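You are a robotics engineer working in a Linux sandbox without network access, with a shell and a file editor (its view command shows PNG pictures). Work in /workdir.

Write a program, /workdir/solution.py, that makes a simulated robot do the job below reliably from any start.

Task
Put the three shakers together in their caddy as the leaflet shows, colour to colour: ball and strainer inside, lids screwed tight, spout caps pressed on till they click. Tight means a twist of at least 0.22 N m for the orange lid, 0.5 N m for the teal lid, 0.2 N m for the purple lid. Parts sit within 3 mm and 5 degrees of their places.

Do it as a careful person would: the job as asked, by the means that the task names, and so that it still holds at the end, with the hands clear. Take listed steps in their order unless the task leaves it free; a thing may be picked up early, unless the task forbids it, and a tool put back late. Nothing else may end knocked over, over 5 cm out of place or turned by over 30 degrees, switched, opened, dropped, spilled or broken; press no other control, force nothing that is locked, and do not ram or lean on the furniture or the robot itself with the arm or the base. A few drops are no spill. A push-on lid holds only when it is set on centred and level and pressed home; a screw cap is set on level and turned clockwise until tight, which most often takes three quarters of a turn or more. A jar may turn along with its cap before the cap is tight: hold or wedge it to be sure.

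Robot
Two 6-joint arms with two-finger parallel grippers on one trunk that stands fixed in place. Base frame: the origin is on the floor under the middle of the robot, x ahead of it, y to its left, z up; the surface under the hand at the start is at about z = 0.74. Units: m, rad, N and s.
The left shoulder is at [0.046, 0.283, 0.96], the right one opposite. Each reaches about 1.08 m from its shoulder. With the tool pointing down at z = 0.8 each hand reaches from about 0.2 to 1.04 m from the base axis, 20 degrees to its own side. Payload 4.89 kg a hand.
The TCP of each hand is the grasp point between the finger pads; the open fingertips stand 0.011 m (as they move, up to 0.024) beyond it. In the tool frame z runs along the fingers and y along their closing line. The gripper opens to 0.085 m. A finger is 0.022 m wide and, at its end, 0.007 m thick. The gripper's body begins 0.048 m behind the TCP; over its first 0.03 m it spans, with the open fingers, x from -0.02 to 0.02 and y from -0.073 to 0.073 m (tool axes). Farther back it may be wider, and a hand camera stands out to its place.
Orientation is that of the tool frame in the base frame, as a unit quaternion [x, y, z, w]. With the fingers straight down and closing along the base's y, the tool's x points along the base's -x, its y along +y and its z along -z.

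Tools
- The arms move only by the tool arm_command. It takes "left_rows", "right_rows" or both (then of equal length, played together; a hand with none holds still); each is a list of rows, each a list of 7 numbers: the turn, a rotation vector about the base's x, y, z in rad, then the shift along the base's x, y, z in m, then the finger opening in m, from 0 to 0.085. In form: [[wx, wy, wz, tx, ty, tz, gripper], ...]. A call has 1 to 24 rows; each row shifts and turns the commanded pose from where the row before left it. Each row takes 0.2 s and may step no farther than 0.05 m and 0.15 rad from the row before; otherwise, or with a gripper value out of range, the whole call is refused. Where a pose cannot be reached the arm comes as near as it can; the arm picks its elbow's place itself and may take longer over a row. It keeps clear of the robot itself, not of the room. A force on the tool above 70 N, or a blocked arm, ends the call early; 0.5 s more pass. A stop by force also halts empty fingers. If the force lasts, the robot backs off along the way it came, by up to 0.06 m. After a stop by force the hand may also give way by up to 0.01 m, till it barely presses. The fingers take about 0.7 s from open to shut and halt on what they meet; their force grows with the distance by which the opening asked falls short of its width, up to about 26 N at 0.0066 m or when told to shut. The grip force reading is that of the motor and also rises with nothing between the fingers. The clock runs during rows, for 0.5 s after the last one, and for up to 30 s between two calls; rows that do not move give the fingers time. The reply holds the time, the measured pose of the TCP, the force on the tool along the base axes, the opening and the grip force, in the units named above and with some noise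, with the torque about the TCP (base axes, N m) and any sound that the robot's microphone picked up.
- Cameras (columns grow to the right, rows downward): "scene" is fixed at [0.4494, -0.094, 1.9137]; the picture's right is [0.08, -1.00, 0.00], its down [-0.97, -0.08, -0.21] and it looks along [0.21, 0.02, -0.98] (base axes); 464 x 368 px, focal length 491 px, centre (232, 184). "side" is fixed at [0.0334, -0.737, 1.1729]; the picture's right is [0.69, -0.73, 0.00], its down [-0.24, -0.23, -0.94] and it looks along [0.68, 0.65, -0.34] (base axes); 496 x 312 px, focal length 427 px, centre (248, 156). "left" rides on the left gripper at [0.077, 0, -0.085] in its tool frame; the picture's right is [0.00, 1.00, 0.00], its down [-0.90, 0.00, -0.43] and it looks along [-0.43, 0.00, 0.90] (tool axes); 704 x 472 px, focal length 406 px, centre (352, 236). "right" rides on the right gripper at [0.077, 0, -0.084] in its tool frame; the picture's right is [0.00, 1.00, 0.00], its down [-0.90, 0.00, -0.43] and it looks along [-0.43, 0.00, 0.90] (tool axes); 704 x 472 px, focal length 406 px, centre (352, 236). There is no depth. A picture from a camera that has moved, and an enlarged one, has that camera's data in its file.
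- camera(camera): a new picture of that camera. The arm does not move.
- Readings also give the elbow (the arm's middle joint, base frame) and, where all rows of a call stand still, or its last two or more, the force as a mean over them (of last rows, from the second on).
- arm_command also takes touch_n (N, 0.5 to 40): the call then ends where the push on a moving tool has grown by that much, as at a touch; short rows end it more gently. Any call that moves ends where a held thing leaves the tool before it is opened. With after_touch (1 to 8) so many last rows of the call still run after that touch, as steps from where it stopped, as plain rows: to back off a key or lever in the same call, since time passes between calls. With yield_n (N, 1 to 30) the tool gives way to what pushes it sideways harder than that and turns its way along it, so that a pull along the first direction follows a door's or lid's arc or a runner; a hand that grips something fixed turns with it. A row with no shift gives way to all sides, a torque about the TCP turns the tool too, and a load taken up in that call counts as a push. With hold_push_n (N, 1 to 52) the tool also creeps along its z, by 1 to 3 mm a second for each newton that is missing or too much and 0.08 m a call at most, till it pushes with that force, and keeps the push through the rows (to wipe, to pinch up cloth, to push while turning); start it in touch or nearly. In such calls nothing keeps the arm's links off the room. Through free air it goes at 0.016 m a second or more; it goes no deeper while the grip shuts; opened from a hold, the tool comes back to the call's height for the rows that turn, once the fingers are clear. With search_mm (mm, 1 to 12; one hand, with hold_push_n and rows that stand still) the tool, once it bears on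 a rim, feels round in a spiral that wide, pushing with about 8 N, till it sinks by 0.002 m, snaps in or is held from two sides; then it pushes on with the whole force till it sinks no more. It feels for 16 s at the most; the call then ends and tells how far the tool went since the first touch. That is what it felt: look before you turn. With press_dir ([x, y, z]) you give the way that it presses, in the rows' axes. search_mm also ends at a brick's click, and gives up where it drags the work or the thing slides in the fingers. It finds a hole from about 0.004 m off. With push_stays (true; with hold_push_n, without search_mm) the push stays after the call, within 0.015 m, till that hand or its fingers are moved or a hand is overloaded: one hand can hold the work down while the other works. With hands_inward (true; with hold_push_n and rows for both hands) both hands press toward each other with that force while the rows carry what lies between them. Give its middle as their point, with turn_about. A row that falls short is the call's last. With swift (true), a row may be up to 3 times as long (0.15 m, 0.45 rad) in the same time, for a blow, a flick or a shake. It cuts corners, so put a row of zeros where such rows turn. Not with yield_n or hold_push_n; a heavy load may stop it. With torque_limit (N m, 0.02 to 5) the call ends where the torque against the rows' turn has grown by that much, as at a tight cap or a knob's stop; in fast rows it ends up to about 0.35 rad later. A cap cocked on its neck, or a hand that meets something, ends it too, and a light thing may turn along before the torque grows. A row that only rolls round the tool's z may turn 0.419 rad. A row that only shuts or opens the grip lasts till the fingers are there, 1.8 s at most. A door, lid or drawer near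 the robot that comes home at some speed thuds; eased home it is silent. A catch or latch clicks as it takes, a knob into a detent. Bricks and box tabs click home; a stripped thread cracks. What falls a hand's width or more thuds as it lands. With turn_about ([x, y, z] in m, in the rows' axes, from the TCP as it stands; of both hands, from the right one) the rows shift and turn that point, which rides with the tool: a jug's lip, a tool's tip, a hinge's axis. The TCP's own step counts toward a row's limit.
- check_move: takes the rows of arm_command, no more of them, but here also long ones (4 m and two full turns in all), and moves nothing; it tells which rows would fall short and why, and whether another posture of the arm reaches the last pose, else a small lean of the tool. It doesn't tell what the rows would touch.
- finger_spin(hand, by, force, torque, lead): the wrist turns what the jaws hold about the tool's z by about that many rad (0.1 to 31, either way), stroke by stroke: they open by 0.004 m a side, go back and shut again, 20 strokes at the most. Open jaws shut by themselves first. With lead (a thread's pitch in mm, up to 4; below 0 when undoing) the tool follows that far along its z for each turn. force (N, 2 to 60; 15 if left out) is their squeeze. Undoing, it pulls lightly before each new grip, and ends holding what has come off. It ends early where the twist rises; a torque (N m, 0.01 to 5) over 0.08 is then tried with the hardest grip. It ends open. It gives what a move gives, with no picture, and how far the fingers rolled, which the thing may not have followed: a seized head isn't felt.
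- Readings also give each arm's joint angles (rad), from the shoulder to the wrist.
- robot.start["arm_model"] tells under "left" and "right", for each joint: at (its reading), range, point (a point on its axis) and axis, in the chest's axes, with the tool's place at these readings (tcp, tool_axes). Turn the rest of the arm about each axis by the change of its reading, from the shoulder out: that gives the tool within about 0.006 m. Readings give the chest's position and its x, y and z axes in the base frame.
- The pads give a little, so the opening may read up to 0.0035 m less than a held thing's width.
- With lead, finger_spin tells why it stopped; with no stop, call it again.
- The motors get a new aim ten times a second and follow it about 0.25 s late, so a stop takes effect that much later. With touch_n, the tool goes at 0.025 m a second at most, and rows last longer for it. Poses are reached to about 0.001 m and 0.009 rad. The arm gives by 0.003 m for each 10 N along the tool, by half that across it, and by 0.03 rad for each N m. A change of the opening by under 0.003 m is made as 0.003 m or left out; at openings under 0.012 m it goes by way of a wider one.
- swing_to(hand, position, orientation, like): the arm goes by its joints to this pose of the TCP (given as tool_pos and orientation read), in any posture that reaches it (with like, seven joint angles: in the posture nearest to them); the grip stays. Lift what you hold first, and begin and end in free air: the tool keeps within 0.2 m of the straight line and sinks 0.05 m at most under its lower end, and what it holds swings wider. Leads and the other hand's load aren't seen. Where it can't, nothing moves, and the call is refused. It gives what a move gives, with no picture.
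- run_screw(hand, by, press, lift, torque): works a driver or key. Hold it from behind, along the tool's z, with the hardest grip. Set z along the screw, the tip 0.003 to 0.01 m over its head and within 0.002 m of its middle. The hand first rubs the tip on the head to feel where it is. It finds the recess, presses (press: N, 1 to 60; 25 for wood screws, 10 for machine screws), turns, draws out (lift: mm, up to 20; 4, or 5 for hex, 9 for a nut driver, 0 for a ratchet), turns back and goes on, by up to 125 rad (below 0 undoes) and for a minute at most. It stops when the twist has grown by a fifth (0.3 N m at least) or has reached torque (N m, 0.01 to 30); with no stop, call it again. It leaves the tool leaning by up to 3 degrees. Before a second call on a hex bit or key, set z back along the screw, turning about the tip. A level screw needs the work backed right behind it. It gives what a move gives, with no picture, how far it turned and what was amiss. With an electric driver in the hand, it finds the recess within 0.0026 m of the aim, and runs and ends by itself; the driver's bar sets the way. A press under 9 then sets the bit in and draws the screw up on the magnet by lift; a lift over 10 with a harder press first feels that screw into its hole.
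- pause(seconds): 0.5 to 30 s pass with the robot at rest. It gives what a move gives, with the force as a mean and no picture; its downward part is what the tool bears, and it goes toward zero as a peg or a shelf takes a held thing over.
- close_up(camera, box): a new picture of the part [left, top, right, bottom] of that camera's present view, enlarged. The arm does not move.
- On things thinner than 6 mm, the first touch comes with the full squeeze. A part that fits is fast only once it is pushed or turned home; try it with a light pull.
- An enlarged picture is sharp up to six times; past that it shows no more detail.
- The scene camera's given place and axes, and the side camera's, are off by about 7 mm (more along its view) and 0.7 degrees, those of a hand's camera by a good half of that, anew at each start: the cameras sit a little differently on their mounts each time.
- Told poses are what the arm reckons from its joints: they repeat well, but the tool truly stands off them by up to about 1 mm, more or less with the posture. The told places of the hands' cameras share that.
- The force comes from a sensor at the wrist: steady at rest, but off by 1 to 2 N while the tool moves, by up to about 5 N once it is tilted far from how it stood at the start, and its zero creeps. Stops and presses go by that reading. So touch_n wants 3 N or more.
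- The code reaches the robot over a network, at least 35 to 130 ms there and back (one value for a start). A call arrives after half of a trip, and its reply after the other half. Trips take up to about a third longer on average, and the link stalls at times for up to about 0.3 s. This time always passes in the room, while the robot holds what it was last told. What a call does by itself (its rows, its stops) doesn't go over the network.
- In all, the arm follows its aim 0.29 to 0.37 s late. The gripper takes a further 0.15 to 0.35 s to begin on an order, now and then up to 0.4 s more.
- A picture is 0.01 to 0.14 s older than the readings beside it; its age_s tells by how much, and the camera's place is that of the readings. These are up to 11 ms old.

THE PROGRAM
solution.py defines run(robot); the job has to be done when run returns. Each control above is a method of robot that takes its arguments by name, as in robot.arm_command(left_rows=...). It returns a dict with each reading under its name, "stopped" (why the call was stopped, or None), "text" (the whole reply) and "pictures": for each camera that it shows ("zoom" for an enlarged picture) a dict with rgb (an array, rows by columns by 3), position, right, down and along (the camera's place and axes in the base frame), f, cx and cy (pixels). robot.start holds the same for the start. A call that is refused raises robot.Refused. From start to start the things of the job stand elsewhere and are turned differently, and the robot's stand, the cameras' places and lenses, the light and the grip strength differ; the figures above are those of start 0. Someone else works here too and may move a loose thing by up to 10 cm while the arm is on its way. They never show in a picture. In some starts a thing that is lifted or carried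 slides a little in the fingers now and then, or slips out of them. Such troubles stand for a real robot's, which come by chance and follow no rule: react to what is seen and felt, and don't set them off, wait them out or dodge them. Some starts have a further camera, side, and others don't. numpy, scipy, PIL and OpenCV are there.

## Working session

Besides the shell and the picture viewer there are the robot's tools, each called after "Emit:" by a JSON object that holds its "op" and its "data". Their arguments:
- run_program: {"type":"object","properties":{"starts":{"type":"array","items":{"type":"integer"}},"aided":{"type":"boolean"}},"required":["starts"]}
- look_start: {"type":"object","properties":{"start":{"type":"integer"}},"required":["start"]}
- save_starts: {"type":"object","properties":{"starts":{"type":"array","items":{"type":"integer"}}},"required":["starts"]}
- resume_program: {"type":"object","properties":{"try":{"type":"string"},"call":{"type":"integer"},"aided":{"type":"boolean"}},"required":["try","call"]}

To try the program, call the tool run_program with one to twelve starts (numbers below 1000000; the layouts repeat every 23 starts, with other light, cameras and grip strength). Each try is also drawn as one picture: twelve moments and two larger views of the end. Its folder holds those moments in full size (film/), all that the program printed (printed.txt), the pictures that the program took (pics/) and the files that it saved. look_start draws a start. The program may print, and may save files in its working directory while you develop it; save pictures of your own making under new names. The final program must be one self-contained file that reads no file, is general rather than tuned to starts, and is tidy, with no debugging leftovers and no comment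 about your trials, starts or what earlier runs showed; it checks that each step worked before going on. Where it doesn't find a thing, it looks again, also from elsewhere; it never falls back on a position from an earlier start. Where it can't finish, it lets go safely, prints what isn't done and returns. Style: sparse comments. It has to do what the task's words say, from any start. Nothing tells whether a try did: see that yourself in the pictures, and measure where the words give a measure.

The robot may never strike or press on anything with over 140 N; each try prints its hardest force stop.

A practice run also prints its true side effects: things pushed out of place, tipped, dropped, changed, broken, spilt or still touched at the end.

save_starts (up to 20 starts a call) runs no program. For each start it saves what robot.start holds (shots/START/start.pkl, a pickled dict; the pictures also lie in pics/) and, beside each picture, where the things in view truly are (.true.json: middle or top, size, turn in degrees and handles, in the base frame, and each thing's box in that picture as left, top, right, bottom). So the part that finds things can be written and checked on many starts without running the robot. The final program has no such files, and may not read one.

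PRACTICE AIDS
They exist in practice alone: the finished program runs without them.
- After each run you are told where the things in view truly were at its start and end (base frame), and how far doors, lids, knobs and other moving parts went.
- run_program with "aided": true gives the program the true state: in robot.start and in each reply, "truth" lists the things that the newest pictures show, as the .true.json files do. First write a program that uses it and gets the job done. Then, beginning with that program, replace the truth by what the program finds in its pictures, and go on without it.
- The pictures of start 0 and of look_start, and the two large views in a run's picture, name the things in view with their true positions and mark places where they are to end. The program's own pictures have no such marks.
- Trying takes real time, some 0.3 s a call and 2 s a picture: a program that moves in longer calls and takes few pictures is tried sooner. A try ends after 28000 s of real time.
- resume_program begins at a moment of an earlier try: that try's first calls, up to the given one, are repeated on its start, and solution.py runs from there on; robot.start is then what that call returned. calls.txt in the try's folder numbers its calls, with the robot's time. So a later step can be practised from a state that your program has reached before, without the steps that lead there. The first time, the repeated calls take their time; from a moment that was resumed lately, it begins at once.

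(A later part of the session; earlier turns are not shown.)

```bash
cd /workdir; cat src/d_watch.py; cat dev/tr.py dev/state.py dev/pics.py dev/tail.py
```

```text
# ---------------------------------------------------------------- keeping track

PARTS = ('cup', 'ball', 'strainer', 'lid', 'cap')
PLAIN = {'ball': 'yellow', 'strainer': 'white'}
SURE = 0.55


class Watcher(Mover):
    """Finds the caddy and the loose parts, and notices when they have moved."""

    def __init__(self, robot):
        super().__init__(robot)
        self.absent, self.last_seen = set(), None

    def photo(self, arm):
        return View(self.robot.camera(camera=arm.name)['pictures'][arm.name], arm)

    def look(self, arm, target, distance, heading, pitch, floor=0.):
        goal = self.viewpoint(arm, np.array(target), distance, heading, pitch, floor)
        if goal is None:
            return None
        self.travel(arm, goal)
        if not arm.held:
            self.grip(arm, OPEN)
        return self.photo(arm)

    def looks(self, arm, target, directions, floor=0.):
        """Views of the target from those of the directions (distance, heading, pitch) that the hand can reach."""
        return filter(None, (self.look(arm, target, *direction, floor) for direction in directions))

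    def on_mat(self, x, y):
        return mapped(self.mat, np.array([[x, y, MAT]]))[0]

    def locate_caddy(self, arm):
        """Finds the caddy afresh, taking what stands in a well as centred on it."""
        for shaker, kind in itertools.product(self.shakers.values(), PARTS):
            if kind in shaker:
                shaker[kind].T = pose(p=[*shaker['well'].p[:2], shaker[kind].p[2]])
        group = self.caddy or [Thing('well', colour, pose(p=[0, WELL_SPACING * (1 - i), WELL_HEIGHT])) for i, colour in enumerate(COLOURS)]
        first = self.caddy[1].p if self.shakers else np.array([0.65, 0, MAT])
        for pitch, shift in itertools.product((30, 15), ((0, 0), (0, -0.2), (0, 0.2), (0.12, 0), (-0.15, 0))):
            view = self.look(arm, first + [*shift, 0], 0.45, 0, pitch, OVERHEAD)
            if view and find_caddy(view, group):
                self.shakers = self.shakers or {well.colour: {'well': well} for well in group}
                return view
        raise Trouble('the caddy is not to be seen')

    def track(self, view, colour, *others):
        """Fits a shaker, or the wells while it has no cup, anew to a view. False if it is not about where it was."""
        shaker = self.shakers[colour]
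        group = [shaker[kind] for kind in PARTS if kind in shaker and kind != 'ball'] or self.caddy[:3]
        trial = [thing.at(thing.T) for thing in group]
        share = fit([view], trial, (0.004, 0.004, 1e-4, 1e-4, 1e-4, 0.02), [*others, *self.besides(*group)])
        if share < 0.34 or norm((trial[0].p - shaker['well'].p)[:2]) > 0.005 and 'cup' in shaker:
            return False
        for thing, found in zip(group, trial):
            thing.T = pose(found.T[:3, :3], [*found.p[:2], thing.p[2]])
        return True

    def survey(self):
        views = [self.locate_caddy(self.right)]
        self.mat = pose(p=self.caddy[1].p * [1, 1, 0])
        self.leaflet = shifted(self.mat, 0.15 * AHEAD)
        for arm in (self.right, self.left):
            for _ in range(3):
                sides = list(self.looks(arm, self.caddy[1].p + 0.015 * UP, ((0.27, 0, 45), (0.26, -80, 25), (0.24, 0, 10), (0.26, 80, 25)), OVERHEAD))
                if len(sides) > 2 and calibrate(arm, sides, self.caddy) > 0.4:
                    break
                arm.mount = np.zeros(6)
                self.locate_caddy(arm)
            else:
                raise Trouble(f'the {arm.name} camera cannot be checked against the caddy')
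            for x in (0.2, -0.09):
                views += self.looks(arm, self.on_mat(x, 0.3 * arm.side), [(0.43, 0, 36)], OVERHEAD)
        views[0].place()
        self.mat = find_mat(views, self.mat)
        self.leaflet = find_leaflet(views, self.mat @ pose(p=0.16 * AHEAD))
        for view in views:
            self.notice(view)
        return True

    def possible(self, eye, p):
        """Whether a thing could lie at p and be seen from the eye: on the table, and not behind the leaflet."""
        x, y, z = mapped(np.linalg.inv(self.mat), p[None])[0]
        card = Card(self.leaflet)
        depth, across, _ = mapped(card.inverse, p[None])[0]
        covered = depth > 0 and abs(across) < LEAFLET_SIZE[0] or card.hides(eye, p[None])[0]
        return abs(x + 0.015) < 0.41 and abs(y) < 0.61 and z > TABLE and not covered

    def candidates(self, view, pixels, colour):
        if not any(self.possible(view.eye, view.ground(pixels.mean(0), z)) for z in (0.755, 0.82)):
            return []
        found = [(overlap, thing) for overlap, thing in guesses(view, pixels, colour) if self.possible(view.eye, thing.p)]
        return [thing for overlap, thing in found[:10] if overlap > max(0.3, found[0][0] - 0.25)]

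    def forget(self, thing):
        self.loose = [other for other in self.loose if other is not thing]
        self.last_seen = thing.p

    def mind_caddy(self, view):
        if any(view.cover(well, self.besides()) < 0.3 for well in self.caddy[:3]):
            find_caddy(view, self.caddy)

    def notice(self, view):
        """Brings the caddy and the loose things up to date with a view."""
        self.mind_caddy(view)
        covers = {thing: view.cover(thing, self.besides()) for thing in self.loose}
        for thing in [thing for thing in covers if covers[thing] < 0.15]:
            self.forget(thing)
        doubtful = [thing for thing in self.loose if covers[thing] < 0.55]
        for colour in KINDS:
            for pixels in view.patches(colour, [thing for thing in self.things if thing not in doubtful]):
                candidates = self.candidates(view, pixels, colour)
                thing = candidates and identify([view], candidates, self.besides(*doubtful))
                if not thing or thing.share < SURE + 0.05 * (colour == 'white') or thing.score < 4 or not self.possible(view.eye, thing.p):
                    continue
                if any(norm(thing.p - other.p) < 0.022 or colour in COLOURS and thing.like(other) and other in self.caddy
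                       for other in self.things if other not in doubtful):
                    continue
                old = next((other for other in doubtful if other.colour == colour and norm(thing.p - other.p) < 0.04
                            or colour in COLOURS and thing.like(other)), None)
                if old:
                    doubtful.remove(old)
                    old.kind, old.shape, old.T = thing.kind, thing.shape, thing.T
                else:
                    thing.seen_from = view.eye
                    self.loose = [other for other in self.loose if not thing.explains(other)] + [thing]

    def missing(self):
        """The parts, as kind, colour and number, that are neither in place nor known to lie anywhere."""
        wanted = [(kind, PLAIN.get(kind, colour)) for kind in PARTS for colour in COLOURS]
        have = [(thing.kind, thing.colour) for thing in self.things]
        return {(*part, n) for part in wanted for n in range(wanted.count(part) - have.count(part))}

    def search(self):
        """Looks over the table until every part is known, first where a thing was last seen, or else at the ends."""
        places = [(x, y) for x in (-0.3, -0.15, -0.02, 0.11, 0.27) for y in (-0.46, -0.24, 0, 0.24, 0.46) if x < 0.2 or y]
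        places.sort(key=lambda place: (-abs(place[1]), place[1]) if self.last_seen is None else norm(self.on_mat(*place) - self.last_seen))
        for (swing, pitch), (x, y) in itertools.product(((0, 20), (-70, 30)), places):
            if self.missing() <= self.absent:
                break
            arm = self.left if y > 0 else self.right
            for view in self.looks(arm, self.on_mat(x, y), [(0.34, swing * arm.side, pitch)], OVERHEAD):
                self.notice(view)
        self.absent = self.missing()

    def study(self, arm, thing):
        """Looks at a loose thing from several sides until its pose is sure, and gives the views."""
        views, kind, distance = [], thing.kind, 0.21 + thing.shape.half
        for view in self.looks(arm, thing.p, [(distance, *way) for way in ((45, 40), (-45, 40), (0, 20), (100, 40), (-100, 40), (0, 55))]):
            self.notice(view)
            if thing not in self.loose or thing.kind != kind:
                raise Trouble(f'the {thing.colour} {kind} is not where it was')
            views.append(view)
            if len(views) < 2:
                continue
            patches = view.patches(thing.colour, [other for other in self.things if other is not thing])
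            rivals = [rival for pixels in patches for rival in self.candidates(view, pixels, thing.colour) if norm(rival.p - thing.p) < 0.04]
            best = identify(views, [thing.at(thing.T), *rivals], self.besides(thing))
            if best.share < SURE + 0.05:
                best = identify(views, [best, *(best.at(frame(best.p, axis)) for axis in STANCES[best.kind])], self.besides(thing))
            thing.share = best.share * best.like(thing)
            if thing.share > SURE:
                thing.T = best.T
                if best.lead > 5:
                    break
        if len(views) < 2 or thing.share < SURE:
            self.forget(thing)
            raise Trouble(f'what looked like a {thing} is none')
        self.loose = [other for other in self.loose if other is thing or norm(other.p - thing.p) > 0.02]
        for other in self.loose:
            if other is not thing and norm(other.p - thing.p) < 0.12:
                self.refine(views, other)
        return views

    def refine(self, views, thing):
        """Fits a resting thing anew, if the views bear it out; one that stands about level is taken as level."""
        trial, others = thing.at(thing.T), self.besides(thing)
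        if fit(views, [trial], (0.004, 0.004, 0.003, 0.15, 0.15, 0.15), others) < 0.5:
            return False
        if thing.kind == 'ball' or trial.tilt * trial.shape.radius < 0.0012:
            trial.T = pose(p=trial.p)
            fit(views, [trial], (0.004, 0.004, 0.003, 1e-4, 1e-4, 1e-4), others, (2.5, 2))
        thing.T = trial.T
        return True

    def examine(self, arm, view):
        """Measures how the held thing sits between the fingers, and gives it in the room's frame."""
        trials = [arm.held.at(arm.at @ shifted(arm.held.T, 0.004 * slide * UP)) for slide in (0, 0, -1, 1, -2, 2, -3, 3)]
        for trial in trials:
            reaches = (30, 16, 8, 4, 2.5, 2) if trial is trials[0] else (8, 4, 2.5, 2)
            fit([view], [trial], (0.003, 0.0007, 0.003, 0.02, 0.1, 0.02), (), reaches, arm.at[:3, :3])
        thing = max(trials, key=lambda trial: trial.share)
        if thing.share < 0.3:
            raise Trouble(f'the {thing} is not seen well in the hand')
        if thing.kind == 'ball':
            thing.T = frame(thing.p, -arm.at[:3, 2])
        arm.held.T = np.linalg.inv(arm.at) @ thing.T
        return thing
import sys,re
run,a,b=sys.argv[1],int(sys.argv[2]),int(sys.argv[3]); pat=sys.argv[4] if len(sys.argv)>4 else ''
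ctx=''
for l in open(f'/workdir/runs/{run}/trace.txt'):
    n=int(l.split()[0]); body=l[11:].rstrip(); w=body.split()[0]
    if w in('confirm','add','tighten','click'): ctx=w
    if w=='id' and run<'016' and body.split()[1]=='1' and ctx!='confirm' and 'ID' not in pat: continue
    if w in('examine','study','centre'): continue
    if w in('follow_caddy','track'): body=body.split('view')[0]
    body=re.sub(r'(\d\.\d{3})\d',r'\1',body); body=re.sub(r'(?<=\S) +',' ',body).replace('[ ','[').replace(' ]',']').replace('white ','').replace('yellow ','').replace('0.','.') if 1 else body
    if a<=n<=b and (pat in('','ID') or re.search(pat,body)): print(n,body[:170])
import sys, time; sys.path.insert(0,'/workdir/dev')
from replay import *
from data import src
np.set_printoptions(precision=4,suppress=True,linewidth=200)
exec(src('a_geometry','b_vision','c_motion','d_watch','e_job'))
exec(open('/workdir/dev/snap_code.py').read().split('_photo =')[0]); draw=drawer(globals())
_cache={}
def state(run,n):
    """job as it was just before picture call n, and that view"""
    if run not in _cache: _cache[run]=Replay(run),pickle.load(open(f'/workdir/runs/{run}/snaps.pkl','rb'))
    r,S=_cache[run]; job=Job(r); restore(job,S[n]); return job,pic(run,n,job)
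def pic(run,n,job):
    r,S=_cache[run]; c=r.log[n][1]['camera']; arm=getattr(job,c); arm.at,arm.width=S[n]['arms'][c][:2]
    for a in job.arms:
        if a.gains is None:
            k=[k for k in sorted(S) if r.log[k][1]['camera']==a.name][0]; a.gains=white_balance(cv2.GaussianBlur(cv2.imread(r.F[k])[:,:,::-1].astype(np.float32),(0,0),.7))
    v=View(dict(r.log[n][2]['pictures'][c],rgb=cv2.imread(r.F[n])[:,:,::-1].copy()),arm); v.truth=r.log[n][2].get('truth'); return v
def shots(run):
    return sorted(pickle.load(open(f'/workdir/runs/{run}/snaps.pkl','rb')))
def out(ims,cols): sheet(ims,'/workdir/tmp/a.png',cols)
import sys, glob, cv2, json, os, numpy as np
sys.path.insert(0,'/workdir'); from dump import sheet
def files(run):
    F=sorted((f for f in glob.glob(f'/workdir/runs/{run}/pics/*.png') if not os.path.basename(f).startswith('000')), key=lambda f:int(os.path.basename(f).split('_')[0]))
    C=[int(l.split()[0]) for l in open(f'/workdir/runs/{run}/calls.txt') if 'camera' in l]
    return dict(zip(C[::-1],F[::-1]))
if __name__=='__main__':
    run=sys.argv[1]; cols=int(sys.argv[2]); sc=float(sys.argv[3]); ims=[]; crop=None; F=files(run)
    for a in sys.argv[4:]:
        if a.startswith('crop='): crop=list(map(int,a[5:].split(','))); continue
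        for n in ([k for k in sorted(F) if int(a.split('-')[0])<=k<=int(a.split('-')[1])] if '-' in a else [int(a)]):
            im=cv2.imread(F[n])[:,:,::-1]
            if crop: im=im[crop[1]:crop[3],crop[0]:crop[2]]
            im=cv2.resize(im,None,fx=sc,fy=sc,interpolation=cv2.INTER_AREA if sc<1 else cv2.INTER_CUBIC)
            cv2.putText(im,str(n),(3,14),0,.5,(255,0,0),1,cv2.LINE_AA); ims.append(im)
    sheet(ims,'/workdir/tmp/a.png',cols)


import sys, pickle, time, traceback, functools
np.set_printoptions(precision=4, suppress=True, linewidth=200)
TRACE, DEPTH, REC = [], [0], [None]

def pack(r):
    r = dict(r); r['pictures'] = {k: {a: b for a, b in v.items() if a != 'rgb'} for k, v in r.get('pictures', {}).items()}
    return r

class Recorder:
    def __init__(s, robot):
        s.r, s.start, s.Refused, s.log, s.t, s.truth = robot, robot.start, robot.Refused, [('start', {}, pack(robot.start))], 0, None
    def __getattr__(s, name):
        def call(**k):
            try: r = getattr(s.r, name)(**k)
            except s.r.Refused as e:
                s.log.append((name, k, str(e))); raise
            s.log.append((name, k, pack(r))); s.t = r.get('t', s.t); s.truth = r.get('truth') or s.truth
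            if r.get('stopped'): note('   STOP', r['stopped'][:110])
            if 'heard' in r['text']: note('   HEARD', r['text'].split('heard')[1][:50].replace('\n', ' '))
            return r
        return call

def note(*a):
    TRACE.append(f'{len(REC[0].log) - 1:4d} {REC[0].t:6.1f} ' + '  ' * DEPTH[0] + ' '.join(map(str, a)))

def show(x):
    if isinstance(x, Thing):
        s = f'<{x} {x.p} tilt {np.degrees(x.tilt):.1f} sh {x.share:.2f}'
        near = [t for t in REC[0].truth or () if x.kind in t['name'].split()[-1] and norm(x.p - t['centre']) < .03]
        if near: s += f' err {np.round(1000 * (x.p - near[0]["centre"]), 1)} ttilt {near[0]["tilt"]}'
        return s + '>'
    if isinstance(x, Arm): return x.name
    if isinstance(x, View): return 'view'
    if isinstance(x, np.ndarray) and x.shape == (4, 4): return f'T{x[:3, 3]} z{np.round(x[:3, 2], 2)} y{np.round(x[:3, 1], 2)}'
    if isinstance(x, (list, tuple)): return '[' + ', '.join(map(show, x)) + ']'
    if isinstance(x, float): return f'{x:.4f}'
    return str(x)

def traced(cls, name, result=True):
    f = getattr(cls, name)
    def g(self, *a, **k):
        note(name, *map(show, a)); DEPTH[0] += 1
        try:
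            r = f(self, *a, **k)
            if r is not None and result: note('->', show(r))
            if name in ('survey', 'search'):
                if name == 'survey': note('mat', show(self.mat), 'leaflet', show(self.leaflet), 'mounts', self.left.mount, self.right.mount); [note(show(t)) for t in self.things]
                else: note('absent', self.absent)
            if name in ('study',): note('=', show(a[-1]))
            return r
        except Exception as e:
            if not hasattr(e, 'seen'):
                e.seen = 1; note('!!!', e)
                if not isinstance(e, Trouble): print('BUG', traceback.format_exc()[-900:])
            raise
        finally: DEPTH[0] -= 1
    setattr(cls, name, g)

for name in TRACED if 'TRACED' in globals() else 'survey locate_caddy study examine pick set_down add aim lower press confirm centre run_down hold_cup twist tighten click track nudge forget'.split():
    if hasattr(Job, name): traced(Job, name, name != 'study')

_identify = identify
def identify(views, *a):
    best = _identify(views, *a)
    if DEPTH[0] and sys._getframe(1).f_code.co_name in ('confirm', 'study'): note('id', len(views), show(best), f'lead {best.lead:.0f}')
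    return best


SNAPS = {}
def snapshot(job):
    t = lambda x: x and (x.kind, x.colour, x.T.copy(), x.share, x.failures)
    return dict(shakers={c: {k: t(x) if isinstance(x, Thing) else x for k, x in s.items()} for c, s in job.shakers.items()}, loose=[t(x) for x in job.loose],
                mat=job.mat, leaflet=job.leaflet, arms={a.name: (a.at.copy(), a.width, a.opening, a.mount.copy(), t(a.held)) for a in job.arms}, gains={a.name: a.gains for a in job.arms})
def restore(job, s, poses=True):
    def t(x):
        if not x: return x
        y = Thing(*x[:3]); y.share, y.failures = x[3:]; return y
    job.shakers = {c: {k: t(x) if isinstance(x, tuple) else x for k, x in d.items()} for c, d in s['shakers'].items()}
    job.loose, job.mat, job.leaflet = [t(x) for x in s['loose']], s['mat'], s['leaflet']
    for a in job.arms:
        at, width, a.opening, a.mount, held = s['arms'][a.name]; a.held = t(held)
        if poses: a.at, a.width = at, width
        a.gains = s.get('gains', {}).get(a.name)
_photo = Job.photo
def photo(self, arm):
    SNAPS[len(REC[0].log)] = snapshot(self); return _photo(self, arm)
Job.photo = photo

main = run
def run(robot):
    rec = REC[0] = Recorder(robot); t0, c0 = time.time(), time.process_time()
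    try: main(rec)
    except Exception: print(traceback.format_exc()[-1500:])
    print(f'[sim {rec.t:.0f} s, calls {len(rec.log)}, pictures {sum(x[0] == "camera" for x in rec.log)}, real {time.time() - t0:.0f} s, cpu {time.process_time() - c0:.0f} s]')
    if 'REPLAY' not in globals():
        open('trace.txt', 'w').write('\n'.join(TRACE) + '\n'); pickle.dump(rec.log, open('log.pkl', 'wb')); pickle.dump(SNAPS, open('snaps.pkl', 'wb'))
```

```bash
cd /workdir; cat src/b_vision.py
```

```text
# ---------------------------------------------------------------- the things

class Shape:
    """A solid of revolution about its middle. Profile rows: radius and height in mm,
    whether the next face bears the thing's colour, and how well this corner shows."""
    PITCH = 0.0025

    def __init__(self, profile):
        r, h, tone, crease = np.array(profile, float).T
        r, h = r / 1000, (h - h.max() / 2) / 1000
        self.radius, self.half, self.corners = r.max(), h.max(), np.column_stack([r, h])
        self.r, self.h, self.dr = r[:-1], h[:-1], np.diff(r)
        self.dh = np.where(np.diff(h) == 0, 1e-5, np.diff(h))
        self.tone, self.crease = np.r_[tone[:-1], 0], crease
        self.ring, phase = self.spread(2 * np.pi * r)
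        self.out = np.column_stack([np.cos(2 * np.pi * phase), np.sin(2 * np.pi * phase), 0 * phase])
        self.cloud = self.out * r[self.ring, None] + np.outer(h[self.ring], UP)
        self.face, self.run = self.spread(abs(self.dh))

    def spread(self, lengths):
        counts = (lengths / self.PITCH).astype(int)
        return np.repeat(np.arange(len(counts)), counts), np.concatenate([(np.arange(n) + 0.5) / n for n in counts])

    def below(self, axis):
        """How far the thing reaches under its middle when its axis stands so."""
        return (np.stack([norm(axis[..., :2]), -axis[..., 2]], -1) @ self.corners.T).max(-1)

    def hit(self, eye, rays):
        """For each ray the face that it meets first (-1 for none) and the distance."""
        slope, start = rays[:, 2:] * self.dr, self.r * self.dh + (eye[2] - self.h) * self.dr
        a = dot(rays[:, :2], rays[:, :2])[:, None] * self.dh ** 2 - slope ** 2
        b = (rays[:, :2] @ eye[:2])[:, None] * self.dh ** 2 - slope * start
        c = eye[:2] @ eye[:2] * self.dh ** 2 - start ** 2
        with np.errstate(all='ignore'):
            t = (np.multiply.outer([1, -1], np.sqrt(b * b - a * c)) - b) / a
            run = (eye[2] + t * rays[:, 2:] - self.h) / self.dh
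        t = np.where((run >= 0) & (run <= 1) & (t > 0), t, 9).min(0)
        return np.where(t.min(1) < 9, t.argmin(1), -1), t.min(1)

    def contour(self, eye):
        """Points where an edge may show from the eye, their tangents, and for creases the corner's number."""
        r, h = self.corners[self.ring].T
        before, after = (self.dh[i] * (self.out @ eye - r) > self.dr[i] * (eye[2] - h) for i in (self.ring - 1, self.ring))
        keep = (before != after) | before & (self.crease[self.ring] > 0)
        points, tangents = [self.cloud[keep]], [np.cross(UP, self.out[keep])]
        corner = [np.where(before & after, self.ring, 0)[keep]]
        cosine = ((self.r + self.dr * (eye[2] - self.h) / self.dh) / norm(eye[:2]))[self.face]
        keep = (abs(cosine) < 1) & (self.dh[self.face] > 0)
        i, run = self.face[keep], self.run[keep]
        for side in (1, -1):
            phase = np.arctan2(eye[1], eye[0]) + side * np.arccos(cosine[keep])
            out = np.column_stack([np.cos(phase), np.sin(phase), 0 * phase])
            tangents.append(out * self.dr[i, None] + np.outer(self.dh[i], UP))
            points.append(out * self.r[i, None] + np.outer(self.h[i], UP) + tangents[-1] * run[:, None])
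            corner.append(0 * i)
        return np.vstack(points), unit(np.vstack(tangents)), np.concatenate(corner)


SHAPES = {
    'well': Shape([(0, 0, 0, 0), (31.45, 0, 0, 0), (31.45, 0.7, 1, 0), (31.4, 29.3, 1, 0.3), (30.6, 30, 1, 0), (27.8, 30, 1, 0),
                   (26.4, 27.7, 1, 0), (26.55, 1.7, 0, 0.5), (0, 1.7, 0, 0)]),
    'cup': Shape([(0, 0, 0, 0), (23.9, 0, 0, 0.3), (26.3, 58.1, 1, 1), (26.9, 83.9, 0, 1), (26.9, 110, 0, 0.5), (25.2, 110, 0, 0.5),
                  (22.5, 3, 0, 0), (0, 3, 0, 0)]),
    'ball': Shape([(14.85 * np.sin(a), 14.85 * (1 - np.cos(a)), 1, 0) for a in np.linspace(0, np.pi, 13)]),
    'strainer': Shape([(0, 0, 0, 0), (21.8, 0, 0, 0.5), (22, 8.6, 0, 0), (26.45, 8.6, 0, 0.3), (26.6, 9.8, 1, 1), (20.3, 10, 0, 1),
                       (20.3, 2, 0, 0), (6.4, 2, 0, 0), (6.35, 21.4, 1, 0.5), (5.7, 22, 1, 0), (0, 22, 0, 0)]),
    'lid': Shape([(0, 28, 1, 0), (27.8, 28, 1, 0), (27.8, 0, 1, 0.5), (30.4, 0, 1, 0.3), (30.55, 28.7, 1, 0.4), (28.2, 31.3, 1, 0),
                  (9, 31.3, 1, 0), (8.9, 43.5, 1, 0), (8, 45, 1, 0), (6.8, 45, 1, 0.8), (6.8, 29, 1, 0), (0, 29, 0, 0)]),
    'cap': Shape([(0, 14, 1, 0), (9.9, 14, 1, 0), (9.9, 0, 1, 0.8), (12.45, 0, 1, 0.3), (12.65, 17, 1, 0.5), (11.4, 18, 1, 0), (0, 18, 0, 0)])}
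COLOURS = ('orange', 'teal', 'purple')
KINDS = {**dict.fromkeys(COLOURS, ('cup', 'lid', 'cap')), 'yellow': ('ball',), 'white': ('strainer',)}
WELL_SPACING, WELL_HEIGHT = 0.095, MAT + 0.021
CARD = pose(turn(0.525 * LEFT), (TABLE + 0.005) * UP)


class Thing:
    """A part, or a well of the caddy, with its pose and how well that fits the pictures."""

    def __init__(self, kind, colour, T):
        self.kind, self.colour, self.T, self.shape = kind, colour, T, SHAPES[kind]
        self.score = self.share = self.lead = self.failures = 0
        self.seen_from = self.p + UP

    def __str__(self):
        return f'{self.colour} {self.kind}'

    @property
    def p(self):
        return self.T[:3, 3]

    @property
    def axis(self):
        return self.T[:3, 2]

    @property
    def tilt(self):
        return angle(self.axis, UP)

    @property
    def overturned(self):
        """Whether this is a strainer on its head, whose white faces then lie in shadow."""
        return self.kind == 'strainer' and self.tilt > 1.2

    def at(self, T):
        return Thing(self.kind, self.colour, T)

    def like(self, other):
        return (self.kind, self.colour) == (other.kind, other.colour)

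    def solids(self):
        r, h = self.shape.radius, self.shape.half
        pieces = {'lid': [(r, -h, 0.0085), (0.009, 0.0085, h)], 'strainer': [(r, -h, -0.001), (0.007, -0.001, h)]}
        return [(self.T @ pose(p=UP * (a + b) / 2), (r, r, (b - a) / 2), r) for r, a, b in pieces.get(self.kind, [(r, -h, h)])]

    def balls(self):
        """Rows of x, y, z, radius that about fill the thing."""
        r, h = self.shape.radius, self.shape.half
        if self.kind in ('lid', 'strainer'):
            small = h * 0.7
            points = [*(turn(a * UP) @ [r - 0.8 * small, 0, small - h] for a in np.arange(8) * np.pi / 4), UP * (h - small)]
        else:
            small, points = r * 1.15, np.outer(np.linspace(-1, 1, 4), UP * max(h - 0.7 * r, 0))
        return np.column_stack([mapped(self.T, np.array(points)), np.full(len(points), small)])

    def hit(self, eye, rays):
        R = self.T[:3, :3]
        return self.shape.hit((eye - self.p) @ R, rays @ R)

    def explains(self, other):
        """Whether what was taken for the other may have been a glimpse of this cup."""
        alike = self.kind == 'cup' and other.colour in (self.colour, 'white')
        return alike and self.hit(other.seen_from, unit(other.p - other.seen_from)[None])[0][0] >= 0

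    def hides(self, eye, points):
        rays, lengths = unit(points - eye), norm(points - eye)
        hidden = norm(np.cross(rays, self.p - eye)) < np.hypot(self.shape.radius, self.shape.half)
        if hidden.any():
            hidden[hidden] = self.hit(eye, rays[hidden])[1] < lengths[hidden] - 0.0015
        return hidden


class Card:
    """The leaflet, as something that hides what lies behind it."""
    colour = None

    def __init__(self, leaflet):
        self.p, self.inverse = leaflet[:3, 3], np.linalg.inv(leaflet @ CARD)

    def hides(self, eye, points):
        a, b = mapped(self.inverse, eye[None]), mapped(self.inverse, points)
        _, across, up = (a + (b - a) * a[:, :1] / (a - b)[:, :1]).T
        return (a[:, 0] * b[:, 0] < 0) & (abs(across) < LEAFLET_SIZE[0] + 0.002) & (up < 2 * LEAFLET_SIZE[1])


# ---------------------------------------------------------------- seeing

def white_balance(rgb):
    """Channel gains that give the coolest large surface, the grey mat, its proper colour."""
    light = np.log(rgb[::4, ::4].reshape(-1, 3) + 1)
    light = light[(light.mean(1) > np.median(light.mean(1)) - 0.7) & (light.max(1) < 5.5)]
    warmth = light[:, 0] - light[:, 2]
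    low, high = np.percentile(warmth, [5, 30])
    cast = np.median((light - light[:, 1:2])[(warmth >= low) & (warmth <= high)], 0) + [0.03, 0, 0.01]
    return np.exp(cast.max() - cast).astype(np.float32)


class View:
    """One picture of a hand camera."""

    def __init__(self, picture, arm):
        self.arm, self.f = arm, picture['f']
        self.centre = np.array([picture['cx'], picture['cy']]) - 0.5
        axes = Rotation.from_matrix(np.column_stack([picture[key] for key in ('right', 'down', 'along')]))
        self.told = pose(axes.as_matrix(), picture['position'])
        self.place()
        rgb = cv2.GaussianBlur(np.asarray(picture['rgb'], np.float32), (0, 0), 0.7)
        if arm.gains is None:
            arm.gains = white_balance(rgb)
        self.image = np.minimum(rgb * arm.gains, 255)
        self.light = np.log(self.image + 12)
        self.size = np.array(self.image.shape[1::-1])
        self.tones, self.masks = {}, {}
        self.fingers = np.zeros(self.image.shape[:2], np.uint8)
        y, z = arm.width / 2, fingertip(arm.width)
        links = [[(0.012, y - 0.001, z + 0.001), (0.012, y + 0.009, z + 0.001), (0.012, y - 0.001, z - 0.04), (0.012, y + 0.02, z - 0.04)],
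                 [(0.012, y + 0.001, z - 0.036), (0.012, y + 0.03, z - 0.036), (0.018, 0.073, -0.07), (0.018, 0.004, -0.065)]]
        for link, side in itertools.product(links, (1, -1)):
            corners = np.vstack([np.multiply(link, (a, side, 1)) for a in (1, -1)])
            cv2.fillConvexPoly(self.fingers, self.hull(mapped(arm.at, corners)), 1)

    def place(self):
        self.T = self.told @ pose(turn(self.arm.mount[3:]), self.arm.mount[:3])
        self.eye, self.R = self.T[:3, 3], self.T[:3, :3]

    def pixels(self, points):
        local = (points - self.eye) @ self.R
        return self.centre + self.f * local[..., :2] / np.maximum(local[..., 2:], 0.01)

    def hull(self, points):
        return cv2.convexHull(self.pixels(points).round().astype(np.int32))

    def rays(self, pixels):
        flat = (pixels - self.centre) / self.f
        return unit(np.concatenate([flat, np.ones_like(flat[..., :1])], -1)) @ self.R.T

    def ground(self, pixels, height):
        rays = self.rays(pixels)
        return self.eye + rays * (height - self.eye[2]) / np.minimum(rays[..., 2:], -1e-3)

    def read(self, image, pixels):
        x, y = np.moveaxis(pixels.round().clip(0, self.size - 1).astype(int), -1, 0)
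        return image[y, x]

    def shows(self, pixels):
        return ((pixels > 2) & (pixels < self.size - 3)).all(-1) & (self.read(self.fingers, pixels) == 0)

    def tone(self, colour):
        """How much each pixel has the colour, from 0 to 1; white counts by brightness alone."""
        if colour not in self.tones:
            red, green, blue = np.moveaxis(self.light, 2, 0)
            a, b = red - green, green - blue
            limits = {'orange': lambda: ((a - 0.26) / 0.2, (b - 0.05) / 0.1), 'teal': lambda: ((-a - 0.2) / 0.3, (b + 0.25) / 0.1),
                      'purple': lambda: ((a - b - 0.2) / 0.35, (-b - 0.05) / 0.15, (a + 0.05) / 0.1),
                      'yellow': lambda: ((b - 0.42) / 0.3, (0.4 - a) / 0.08, (a + 0.1) / 0.1)}
            self.tones[colour] = blue / 0.2 if colour == 'white' else np.min(limits[colour](), 0).clip(0, 1)
        return self.tones[colour]

    def mask(self, colour):
        if colour not in self.masks:
            self.masks[colour] = self.whites() if colour == 'white' else self.tone(colour) > 0.5
        return self.masks[colour]

    def whites(self):
        """Narrow stretches that are neutral and lighter than their surroundings."""
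        small = cv2.resize((self.light * 40).astype(np.uint8), None, fx=0.25, fy=0.25, interpolation=cv2.INTER_AREA)
        around = cv2.resize(cv2.medianBlur(small, 41).astype(np.float32), self.size.tolist()) / 40
        warmth, wood = (x[..., 0] - x[..., 2] for x in (self.light, around))
        blue = self.light[..., 2]
        lighter = (blue - around[..., 2] > 0.16) & (cv2.morphologyEx(blue, cv2.MORPH_TOPHAT, np.ones((27, 27))) > 0.12)
        return lighter & (np.ptp(self.light, axis=2) < 0.33) & ((wood < 0.22) | (warmth < wood - 0.15))

    def patches(self, colour, known=()):
        """Pixels of each patch of the colour that shows whole and belongs to no known thing, largest first."""
        mask = self.mask(colour).astype(np.uint8)
        for thing in known:
            if thing.colour == colour or colour == 'white' and thing.kind == 'cup':
                hull = self.hull(mapped(thing.T, thing.shape.cloud * 1.06))
                cv2.polylines(cv2.fillConvexPoly(mask, hull, 0), [hull], True, 0, 4)
        mask = cv2.morphologyEx(mask & (self.fingers == 0), cv2.MORPH_CLOSE, np.ones((3, 3)))
        found = []
        for outline in cv2.findContours(mask, cv2.RETR_EXTERNAL, cv2.CHAIN_APPROX_NONE)[0]:
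            border = outline[:, 0]
            if len(border) > 25:
                size = np.ptp(border, axis=0).max() * norm(self.ground(border.mean(0), MAT) - self.eye) / self.f
                if 0.018 < size < 0.18 and np.mean([self.shows(border + d) for d in ((2, 2), (-2, 2))]) > 0.9:
                    filled = cv2.drawContours(0 * mask, [cv2.convexHull(outline) if colour == 'white' else outline], 0, 1, -1)
                    found.append(cv2.findNonZero(filled)[:, 0])
        return sorted(found, key=len, reverse=True)

    def cover(self, thing, others):
        """How much of the thing's coloured surface shows its colour; NaN where the picture cannot tell."""
        span = np.ptp(self.pixels(mapped(thing.T, thing.shape.cloud)), axis=0)
        grid = self.pixels(thing.p) + span * np.mgrid[-0.6:0.6:30j, -0.6:0.6:30j].reshape(2, -1).T
        rays = self.rays(grid)
        face, length = thing.hit(self.eye, rays)
        toned = (thing.shape.tone[face] > 0) & (face != 0)
        keep = toned & self.shows(grid)
        for other in set(others) - {thing}:
            keep[keep] = ~other.hides(self.eye, (self.eye + rays * length[:, None])[keep])
        if keep.sum() < max(40, 0.5 * toned.sum()) or norm(thing.p - self.eye) > 0.5 or thing.overturned:
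            return np.nan
        return self.read(self.mask(thing.colour), grid[keep]).mean()

    def snap(self, pixels, normals, reach, colour, sides):
        """The offset of the best edge along each normal and its quality.
        Sides tell where the colour lies, 0 for unknown; in glare it is not judged."""
        step = 0.5 if reach < 5 else 1.
        pad = int(round(2 / step))
        offsets = np.arange(-int(reach / step) - pad, int(reach / step) + pad + 1) * step
        strips = (pixels[:, None] + offsets[:, None] * normals[:, None]).astype(np.float32)
        along = (normals[:, None, ::-1] * [1.2, -1.2]).astype(np.float32)
        first, middle, last = (cv2.remap(self.image, strips + k * along, None, cv2.INTER_LINEAR, None, cv2.BORDER_REPLICATE) for k in (-1, 0, 1))
        colours = (first + middle + last) / 3
        change = ndimage.gaussian_filter1d(norm(np.gradient(colours, step, axis=1)), 0.35 / step, axis=1)
        strength = (change - 0.4 * norm(last - first)).clip(0) / (colours.mean(2) + 30)
        tone = cv2.remap(self.tone(colour), strips, None, cv2.INTER_LINEAR, None, cv2.BORDER_REPLICATE)
        glare = (colours.max(2) > 250) & (colours.min(2) < 215) & (colour != 'white')
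        telling = (sides[:, None] > 0) & ~glare[:, :-2 * pad] | (sides[:, None] < 0) & ~glare[:, 2 * pad:]
        gate = np.where(telling, (1.6 * sides[:, None] * (tone[:, :-2 * pad] - tone[:, 2 * pad:])).clip(0, 1), 1)
        a, b, c = (change[:, pad + k:len(offsets) - pad + k] for k in (-1, 0, 1))
        quality = (strength ** 2 / (strength ** 2 + 0.025 ** 2))[:, pad:-pad] * gate * ((b >= a) & (b > c))
        best = np.arange(len(pixels)), np.argmax(quality * strength[:, pad:-pad] ** 0.3 * np.exp(-(offsets[pad:-pad] / reach) ** 2), 1)
        fine = ((a - c) / np.minimum(2 * (a - 2 * b + c), -1e-6))[best].clip(-0.5, 0.5)
        return offsets[pad:-pad][best[1]] + step * fine, quality[best]

    def edges(self, thing, reach, others=()):
        """Rows of: edge point, how the edge moves in the picture as the point moves, its offset, weight and quality."""
        shape, R = thing.shape, thing.T[:3, :3]
        points, tangents, corner = shape.contour((self.eye - thing.p) @ R)
        points = points @ R.T + thing.p
        keep = self.shows(self.pixels(points))
        for other in {thing, *others}:
            keep[keep] = ~other.hides(self.eye, points[keep])
        points, tangents, corner, pixels = points[keep], tangents[keep] @ R.T, corner[keep], self.pixels(points[keep])
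        normals = unit(self.pixels(points + 1e-4 * tangents) - pixels)[:, ::-1] * [1, -1]
        rays = self.rays(np.vstack([pixels - 1.5 * normals, pixels + 1.5 * normals]))
        inner, outer = faces = thing.hit(self.eye, rays)[0].reshape(2, -1)
        tones = 1. * (faces >= 0) if thing.overturned else shape.tone[faces]
        weights = np.where(corner > 0, shape.crease[corner], np.where(faces.min(0) < 0, 0.5, 0.2))
        for other in {other for other in others if other.colour == thing.colour and norm(other.p - thing.p) < 0.15} - {thing}:
            alike = (faces < 0) & (other.shape.tone[other.hit(self.eye, rays)[0]] > 0).reshape(2, -1)
            tones[alike], weights[alike.any(0)] = 1, 0.1
        sides = tones[0] - tones[1]
        weights[sides != 0] = 1
        weights = weights * norm(np.cross(tangents, unit(points - self.eye)))
        keep = (inner != outer) & ((corner == 0) | (sides != 0) | (np.maximum(inner, outer) == corner) & (abs(inner - outer) == 1))
        if reach > 5:
            keep &= sides != 0
        if not keep.any():
            return np.zeros((0, 9))
        points, pixels, normals = points[keep], pixels[keep], normals[keep]
        slopes = np.column_stack([self.f * normals, -dot(normals, pixels - self.centre)]) @ self.R.T / ((points - self.eye) @ self.R[:, 2:])
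        held = self.arm.held and self.arm.held.like(thing)
        shaded = norm(thing.p - self.eye) < 0.16 and (thing.colour == 'white' or held and reach < 10)
        offsets, quality = self.snap(pixels, normals, reach, thing.colour, sides[keep] * (not shaded))
        return np.column_stack([points, slopes, offsets, weights[keep], quality])

    def shows_knob(self, strainer):
        """Whether the inner edges of a strainer show; its outer ones look like the rim of a bare cup."""
        rows = self.edges(strainer, 2)
        rows = rows[norm(np.cross(rows[:, :3] - strainer.p, strainer.axis)) < 0.021]
        return rows[:, 7] @ (rows[:, 8] * np.exp(-0.5 * (rows[:, 6] / 0.8) ** 2)) > 0.23 * (rows[:, 7].sum() + 3)


def solve(J, rows, reach, stiffness, strain):
    """The robust least-squares step for edge rows, held by springs that are already strained."""
    offsets, trust = rows[:, 6], rows[:, 7] * rows[:, 8]
    weights = trust
    for scale in (reach, reach / 2, reach / 3, reach / 4):
        step = np.linalg.solve((J.T * weights) @ J + stiffness, J.T @ (weights * offsets) - stiffness @ strain)
        weights = trust / (1 + ((offsets - J @ step) / scale) ** 2)
    return step


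def fit(views, things, spread, others=(), reaches=(9, 4, 2.5, 2), axes=np.eye(3)):
    """Moves the things together onto their edges. The spread (m and rad, along the axes) is how far they may be off."""
    start, moved = np.mean([thing.p for thing in things], 0), np.zeros(6)
    A = np.kron(np.eye(2), axes)
    stiffness = A @ np.diag(np.asarray(spread, float) ** -2) @ A.T
    for reach in reaches:
        rows = np.vstack([view.edges(thing, reach, [*others, *things]) for view in views for thing in things])
        pivot = start + moved[:3]
        J = np.column_stack([rows[:, 3:6], np.cross(rows[:, :3] - pivot, rows[:, 3:6])])
        step = solve(J, rows, reach, stiffness, moved)
        moved += step
        for thing in things:
            thing.T = pose(turn(step[3:]), pivot + step[:3]) @ shifted(thing.T, -pivot)
    support = rows[:, 8] * np.exp(-0.5 * ((rows[:, 6] - J @ step) / 0.8) ** 2)
    for thing in things:
        thing.score, thing.share = rows[:, 7] @ (support - 0.45), rows[:, 7] @ support / (rows[:, 7].sum() + 3)
    return things[0].share


def calibrate(arm, views, wells):
    """Finds how the hand's camera truly sits, from pictures of the wells taken from several sides."""
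    spread = np.r_[0.02, 0.02, 0.001, 1e-4, 1e-4, 0.05, [0.004] * 3, [0.01] * 3, [0.0004] * 3 * len(views)]
    state = np.r_[np.zeros(6), arm.mount, np.zeros(3 * len(views))]
    told = [view.told for view in views]
    for reach in (36, 20, 10, 5, 2.5, 2, 2):
        pivot, blocks, columns = wells[1].p.copy(), [], []
        for k, view in enumerate(views):
            rows = np.vstack([view.edges(well, reach, wells) for well in wells])
            points, slopes = rows[:, :3], rows[:, 3:6]
            blocks.append(rows)
            columns.append(np.column_stack([slopes, np.cross(points - pivot, slopes), -slopes @ view.R, -np.cross(points - view.eye, slopes) @ view.R,
                                            np.kron(np.eye(len(views))[k], -slopes)]))
        J, rows = np.vstack(columns), np.vstack(blocks)
        step = solve(J, rows, reach, np.diag((3 / spread) ** 2), state)
        state += step
        arm.mount = state[6:12].copy()
        for well in wells:
            well.T = pose(turn(step[3:6]), pivot + step[:3]) @ shifted(well.T, -pivot)
        for view, T, slip in zip(views, told, state[12:].reshape(-1, 3)):
            view.told = shifted(T, slip)
            view.place()
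    return min(rows[:, 7] @ (rows[:, 8] * (abs(rows[:, 6]) < 1)) / (rows[:, 7].sum() + 3) for rows in blocks)


def directions(tilt, count):
    return [turn(a * UP) @ [np.sin(np.radians(tilt)), 0, np.cos(np.radians(tilt))] for a in np.arange(count) * 2 * np.pi / count]


STANCES = {'ball': [UP], 'cup': [UP, *directions(14, 4), *directions(90, 16), -UP],
           'strainer': [UP, *directions(18, 6), *directions(149, 8)],
           'lid': [UP, *directions(12, 4), *directions(90, 10), *directions(148, 8)],
           'cap': [UP, *directions(25, 6), *directions(90, 10), -UP]}
LOOSE = (0.03, 0.03, 0.004, 0.3, 0.3, 0.3)
SEATED = (0.001, 0.001, 0.004, 0.3, 0.3, 0.3)


def guesses(view, pixels, colour):
    """Resting parts whose coloured outline would cover this patch of pixels, best first, with the overlap."""
    low, high = pixels.min(0), pixels.max(0)
    middle, size = (low + high) / 2, (high - low).max() * 0.85 + 4
    grid = (middle + size * np.mgrid[-1:1:26j, -1:1:26j].reshape(2, -1).T).round()
    grid = grid[view.shows(grid)]
    patch = np.isin(grid @ [1, 4096], pixels @ [1, 4096])
    rays, found = view.rays(grid), []
    for kind in KINDS[colour] if patch.any() else ():
        shape = SHAPES[kind]
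        for axis in STANCES[kind]:
            band = 0.016 * axis * (kind == 'cup')
            height = (TABLE + MAT) / 2 + shape.below(axis) + band[2]
            thing, aim = Thing(kind, colour, frame(np.zeros(3), axis)), grid[patch].mean(0)
            for _ in range(2):
                thing.T[:3, 3] = view.ground(aim, height) - band
                face = thing.hit(view.eye, rays)[0]
                covered = face >= 0 if kind == 'strainer' else shape.tone[face] > 0
                if covered.any():
                    aim = aim + grid[patch].mean(0) - grid[covered].mean(0)
            found.append(((covered & patch).sum() / (covered | patch).sum(), thing))
    return sorted(found, key=lambda pair: -pair[0])


def identify(views, candidates, others, spread=LOOSE):
    """Fits each candidate and gives the best, with its lead over any that would need another grasp."""
    for thing in candidates:
        fit(views[-1:], [thing], spread, others)
        if len(views) > 1:
            fit(views, [thing], spread, others, (14, 7, 4, 2.5, 2))
        if thing.kind == 'ball':
            thing.T = pose(p=thing.p)
        if len(views) > 1 and thing.p[2] - thing.shape.below(thing.axis) < TABLE - 0.008:
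            thing.score, thing.share = -99, 0
        thing.score -= 3 * (thing.tilt > 0.8)
    best = max(candidates, key=lambda thing: thing.score)
    best.lead = best.score - max([0] + [thing.score for thing in candidates if thing.kind != best.kind or angle(thing.axis, best.axis) > 0.5])
    return best


def find_caddy(view, group):
    """Moves the group (the three wells first, then what stands in them) to where the picture shows it."""
    spots = [(i, pixels.mean(0)) for i, colour in enumerate(COLOURS) for pixels in view.patches(colour)]
    row, best = group[0].p - group[2].p, None
    for ((i, first), (j, second)), height in itertools.product(itertools.combinations(spots, 2), (0.775, 0.825, 0.875)):
        a, b = view.ground(first, height), view.ground(second, height)
        if i < j and abs(norm(a - b) / (j - i) - WELL_SPACING) < 0.012:
            R = turn(UP * (np.arctan2(*(a - b)[1::-1]) - np.arctan2(*row[1::-1])))
            move = pose(R, ((a + b) - R @ (group[i].p + group[j].p)) / 2 * [1, 1, 0])
            trial = [thing.at(move @ thing.T) for thing in group]
            if fit([view], trial, (0.02, 0.02, 0.003, 1e-4, 1e-4, 0.1), reaches=(20, 9, 4, 2.5, 2)) > (best[0].share if best else 0.5):
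                best = trial
    for thing, found in zip(group, best or ()):
        thing.T = shifted(found.T, UP * (thing.p[2] - found.p[2]))
    return best is not None


def find_outline(views, T, sides, shade, reach):
    """Shifts and turns T on the table until the pictures show a step of this shade across its sides (from, to, outward)."""
    points = np.vstack([np.linspace(a, b, 30) for a, b, _ in sides])
    outward = np.repeat([0.002 * out for _, _, out in sides], 30, axis=0)
    for x, y, yaw in ((reach, 0, 0.15), (0, reach, 0), (0.006, 0, 0.015), (0, 0.006, 0)):
        grid = np.meshgrid(*(np.linspace(-a, a, 1 + 2 * int(a / b)) for a, b in ((x, 0.002), (y, 0.001), (yaw, min(yaw / 5, 0.01) + 1e-9))))
        x, y, yaw = (a.reshape(-1, 1) for a in grid)
        trials, contrast = T @ pose(turn(yaw * UP), x * AHEAD + y * LEFT), 0
        for view in views:
            inner, outer = (view.pixels(mapped(trials, points + k * outward)) for k in (-1, 1))
            step = (view.read(view.light, outer) - view.read(view.light, inner)) @ shade
            contrast += (step.clip(-0.1, 0.3) * view.shows(inner) * view.shows(outer)).sum(1)
        T = trials[np.argmax(contrast)]
    return T


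def find_mat(views, guess):
    x, y = MAT_SIZE
    sides = [((-x, -y, TABLE), (-x, y, TABLE), -AHEAD), ((x, -y, MAT), (x, y, MAT), AHEAD)]
    return find_outline(views, guess, sides + [((-x, k * y, MAT), (x, k * y, MAT), k * LEFT) for k in (1, -1)], [1, 0, -1], 0.12)


def find_leaflet(views, guess):
    foot, up = CARD[:3, 3], CARD[:3, 2]
    ends = [foot + k * LEAFLET_SIZE[0] * LEFT for k in (1, -1)]
    sides = [(foot, end, -up) for end in ends] + [(end, end + 0.25 * up, unit(end - foot)) for end in ends]
    return find_outline(views, guess, sides, [0, 0, -1], 0.06)
```

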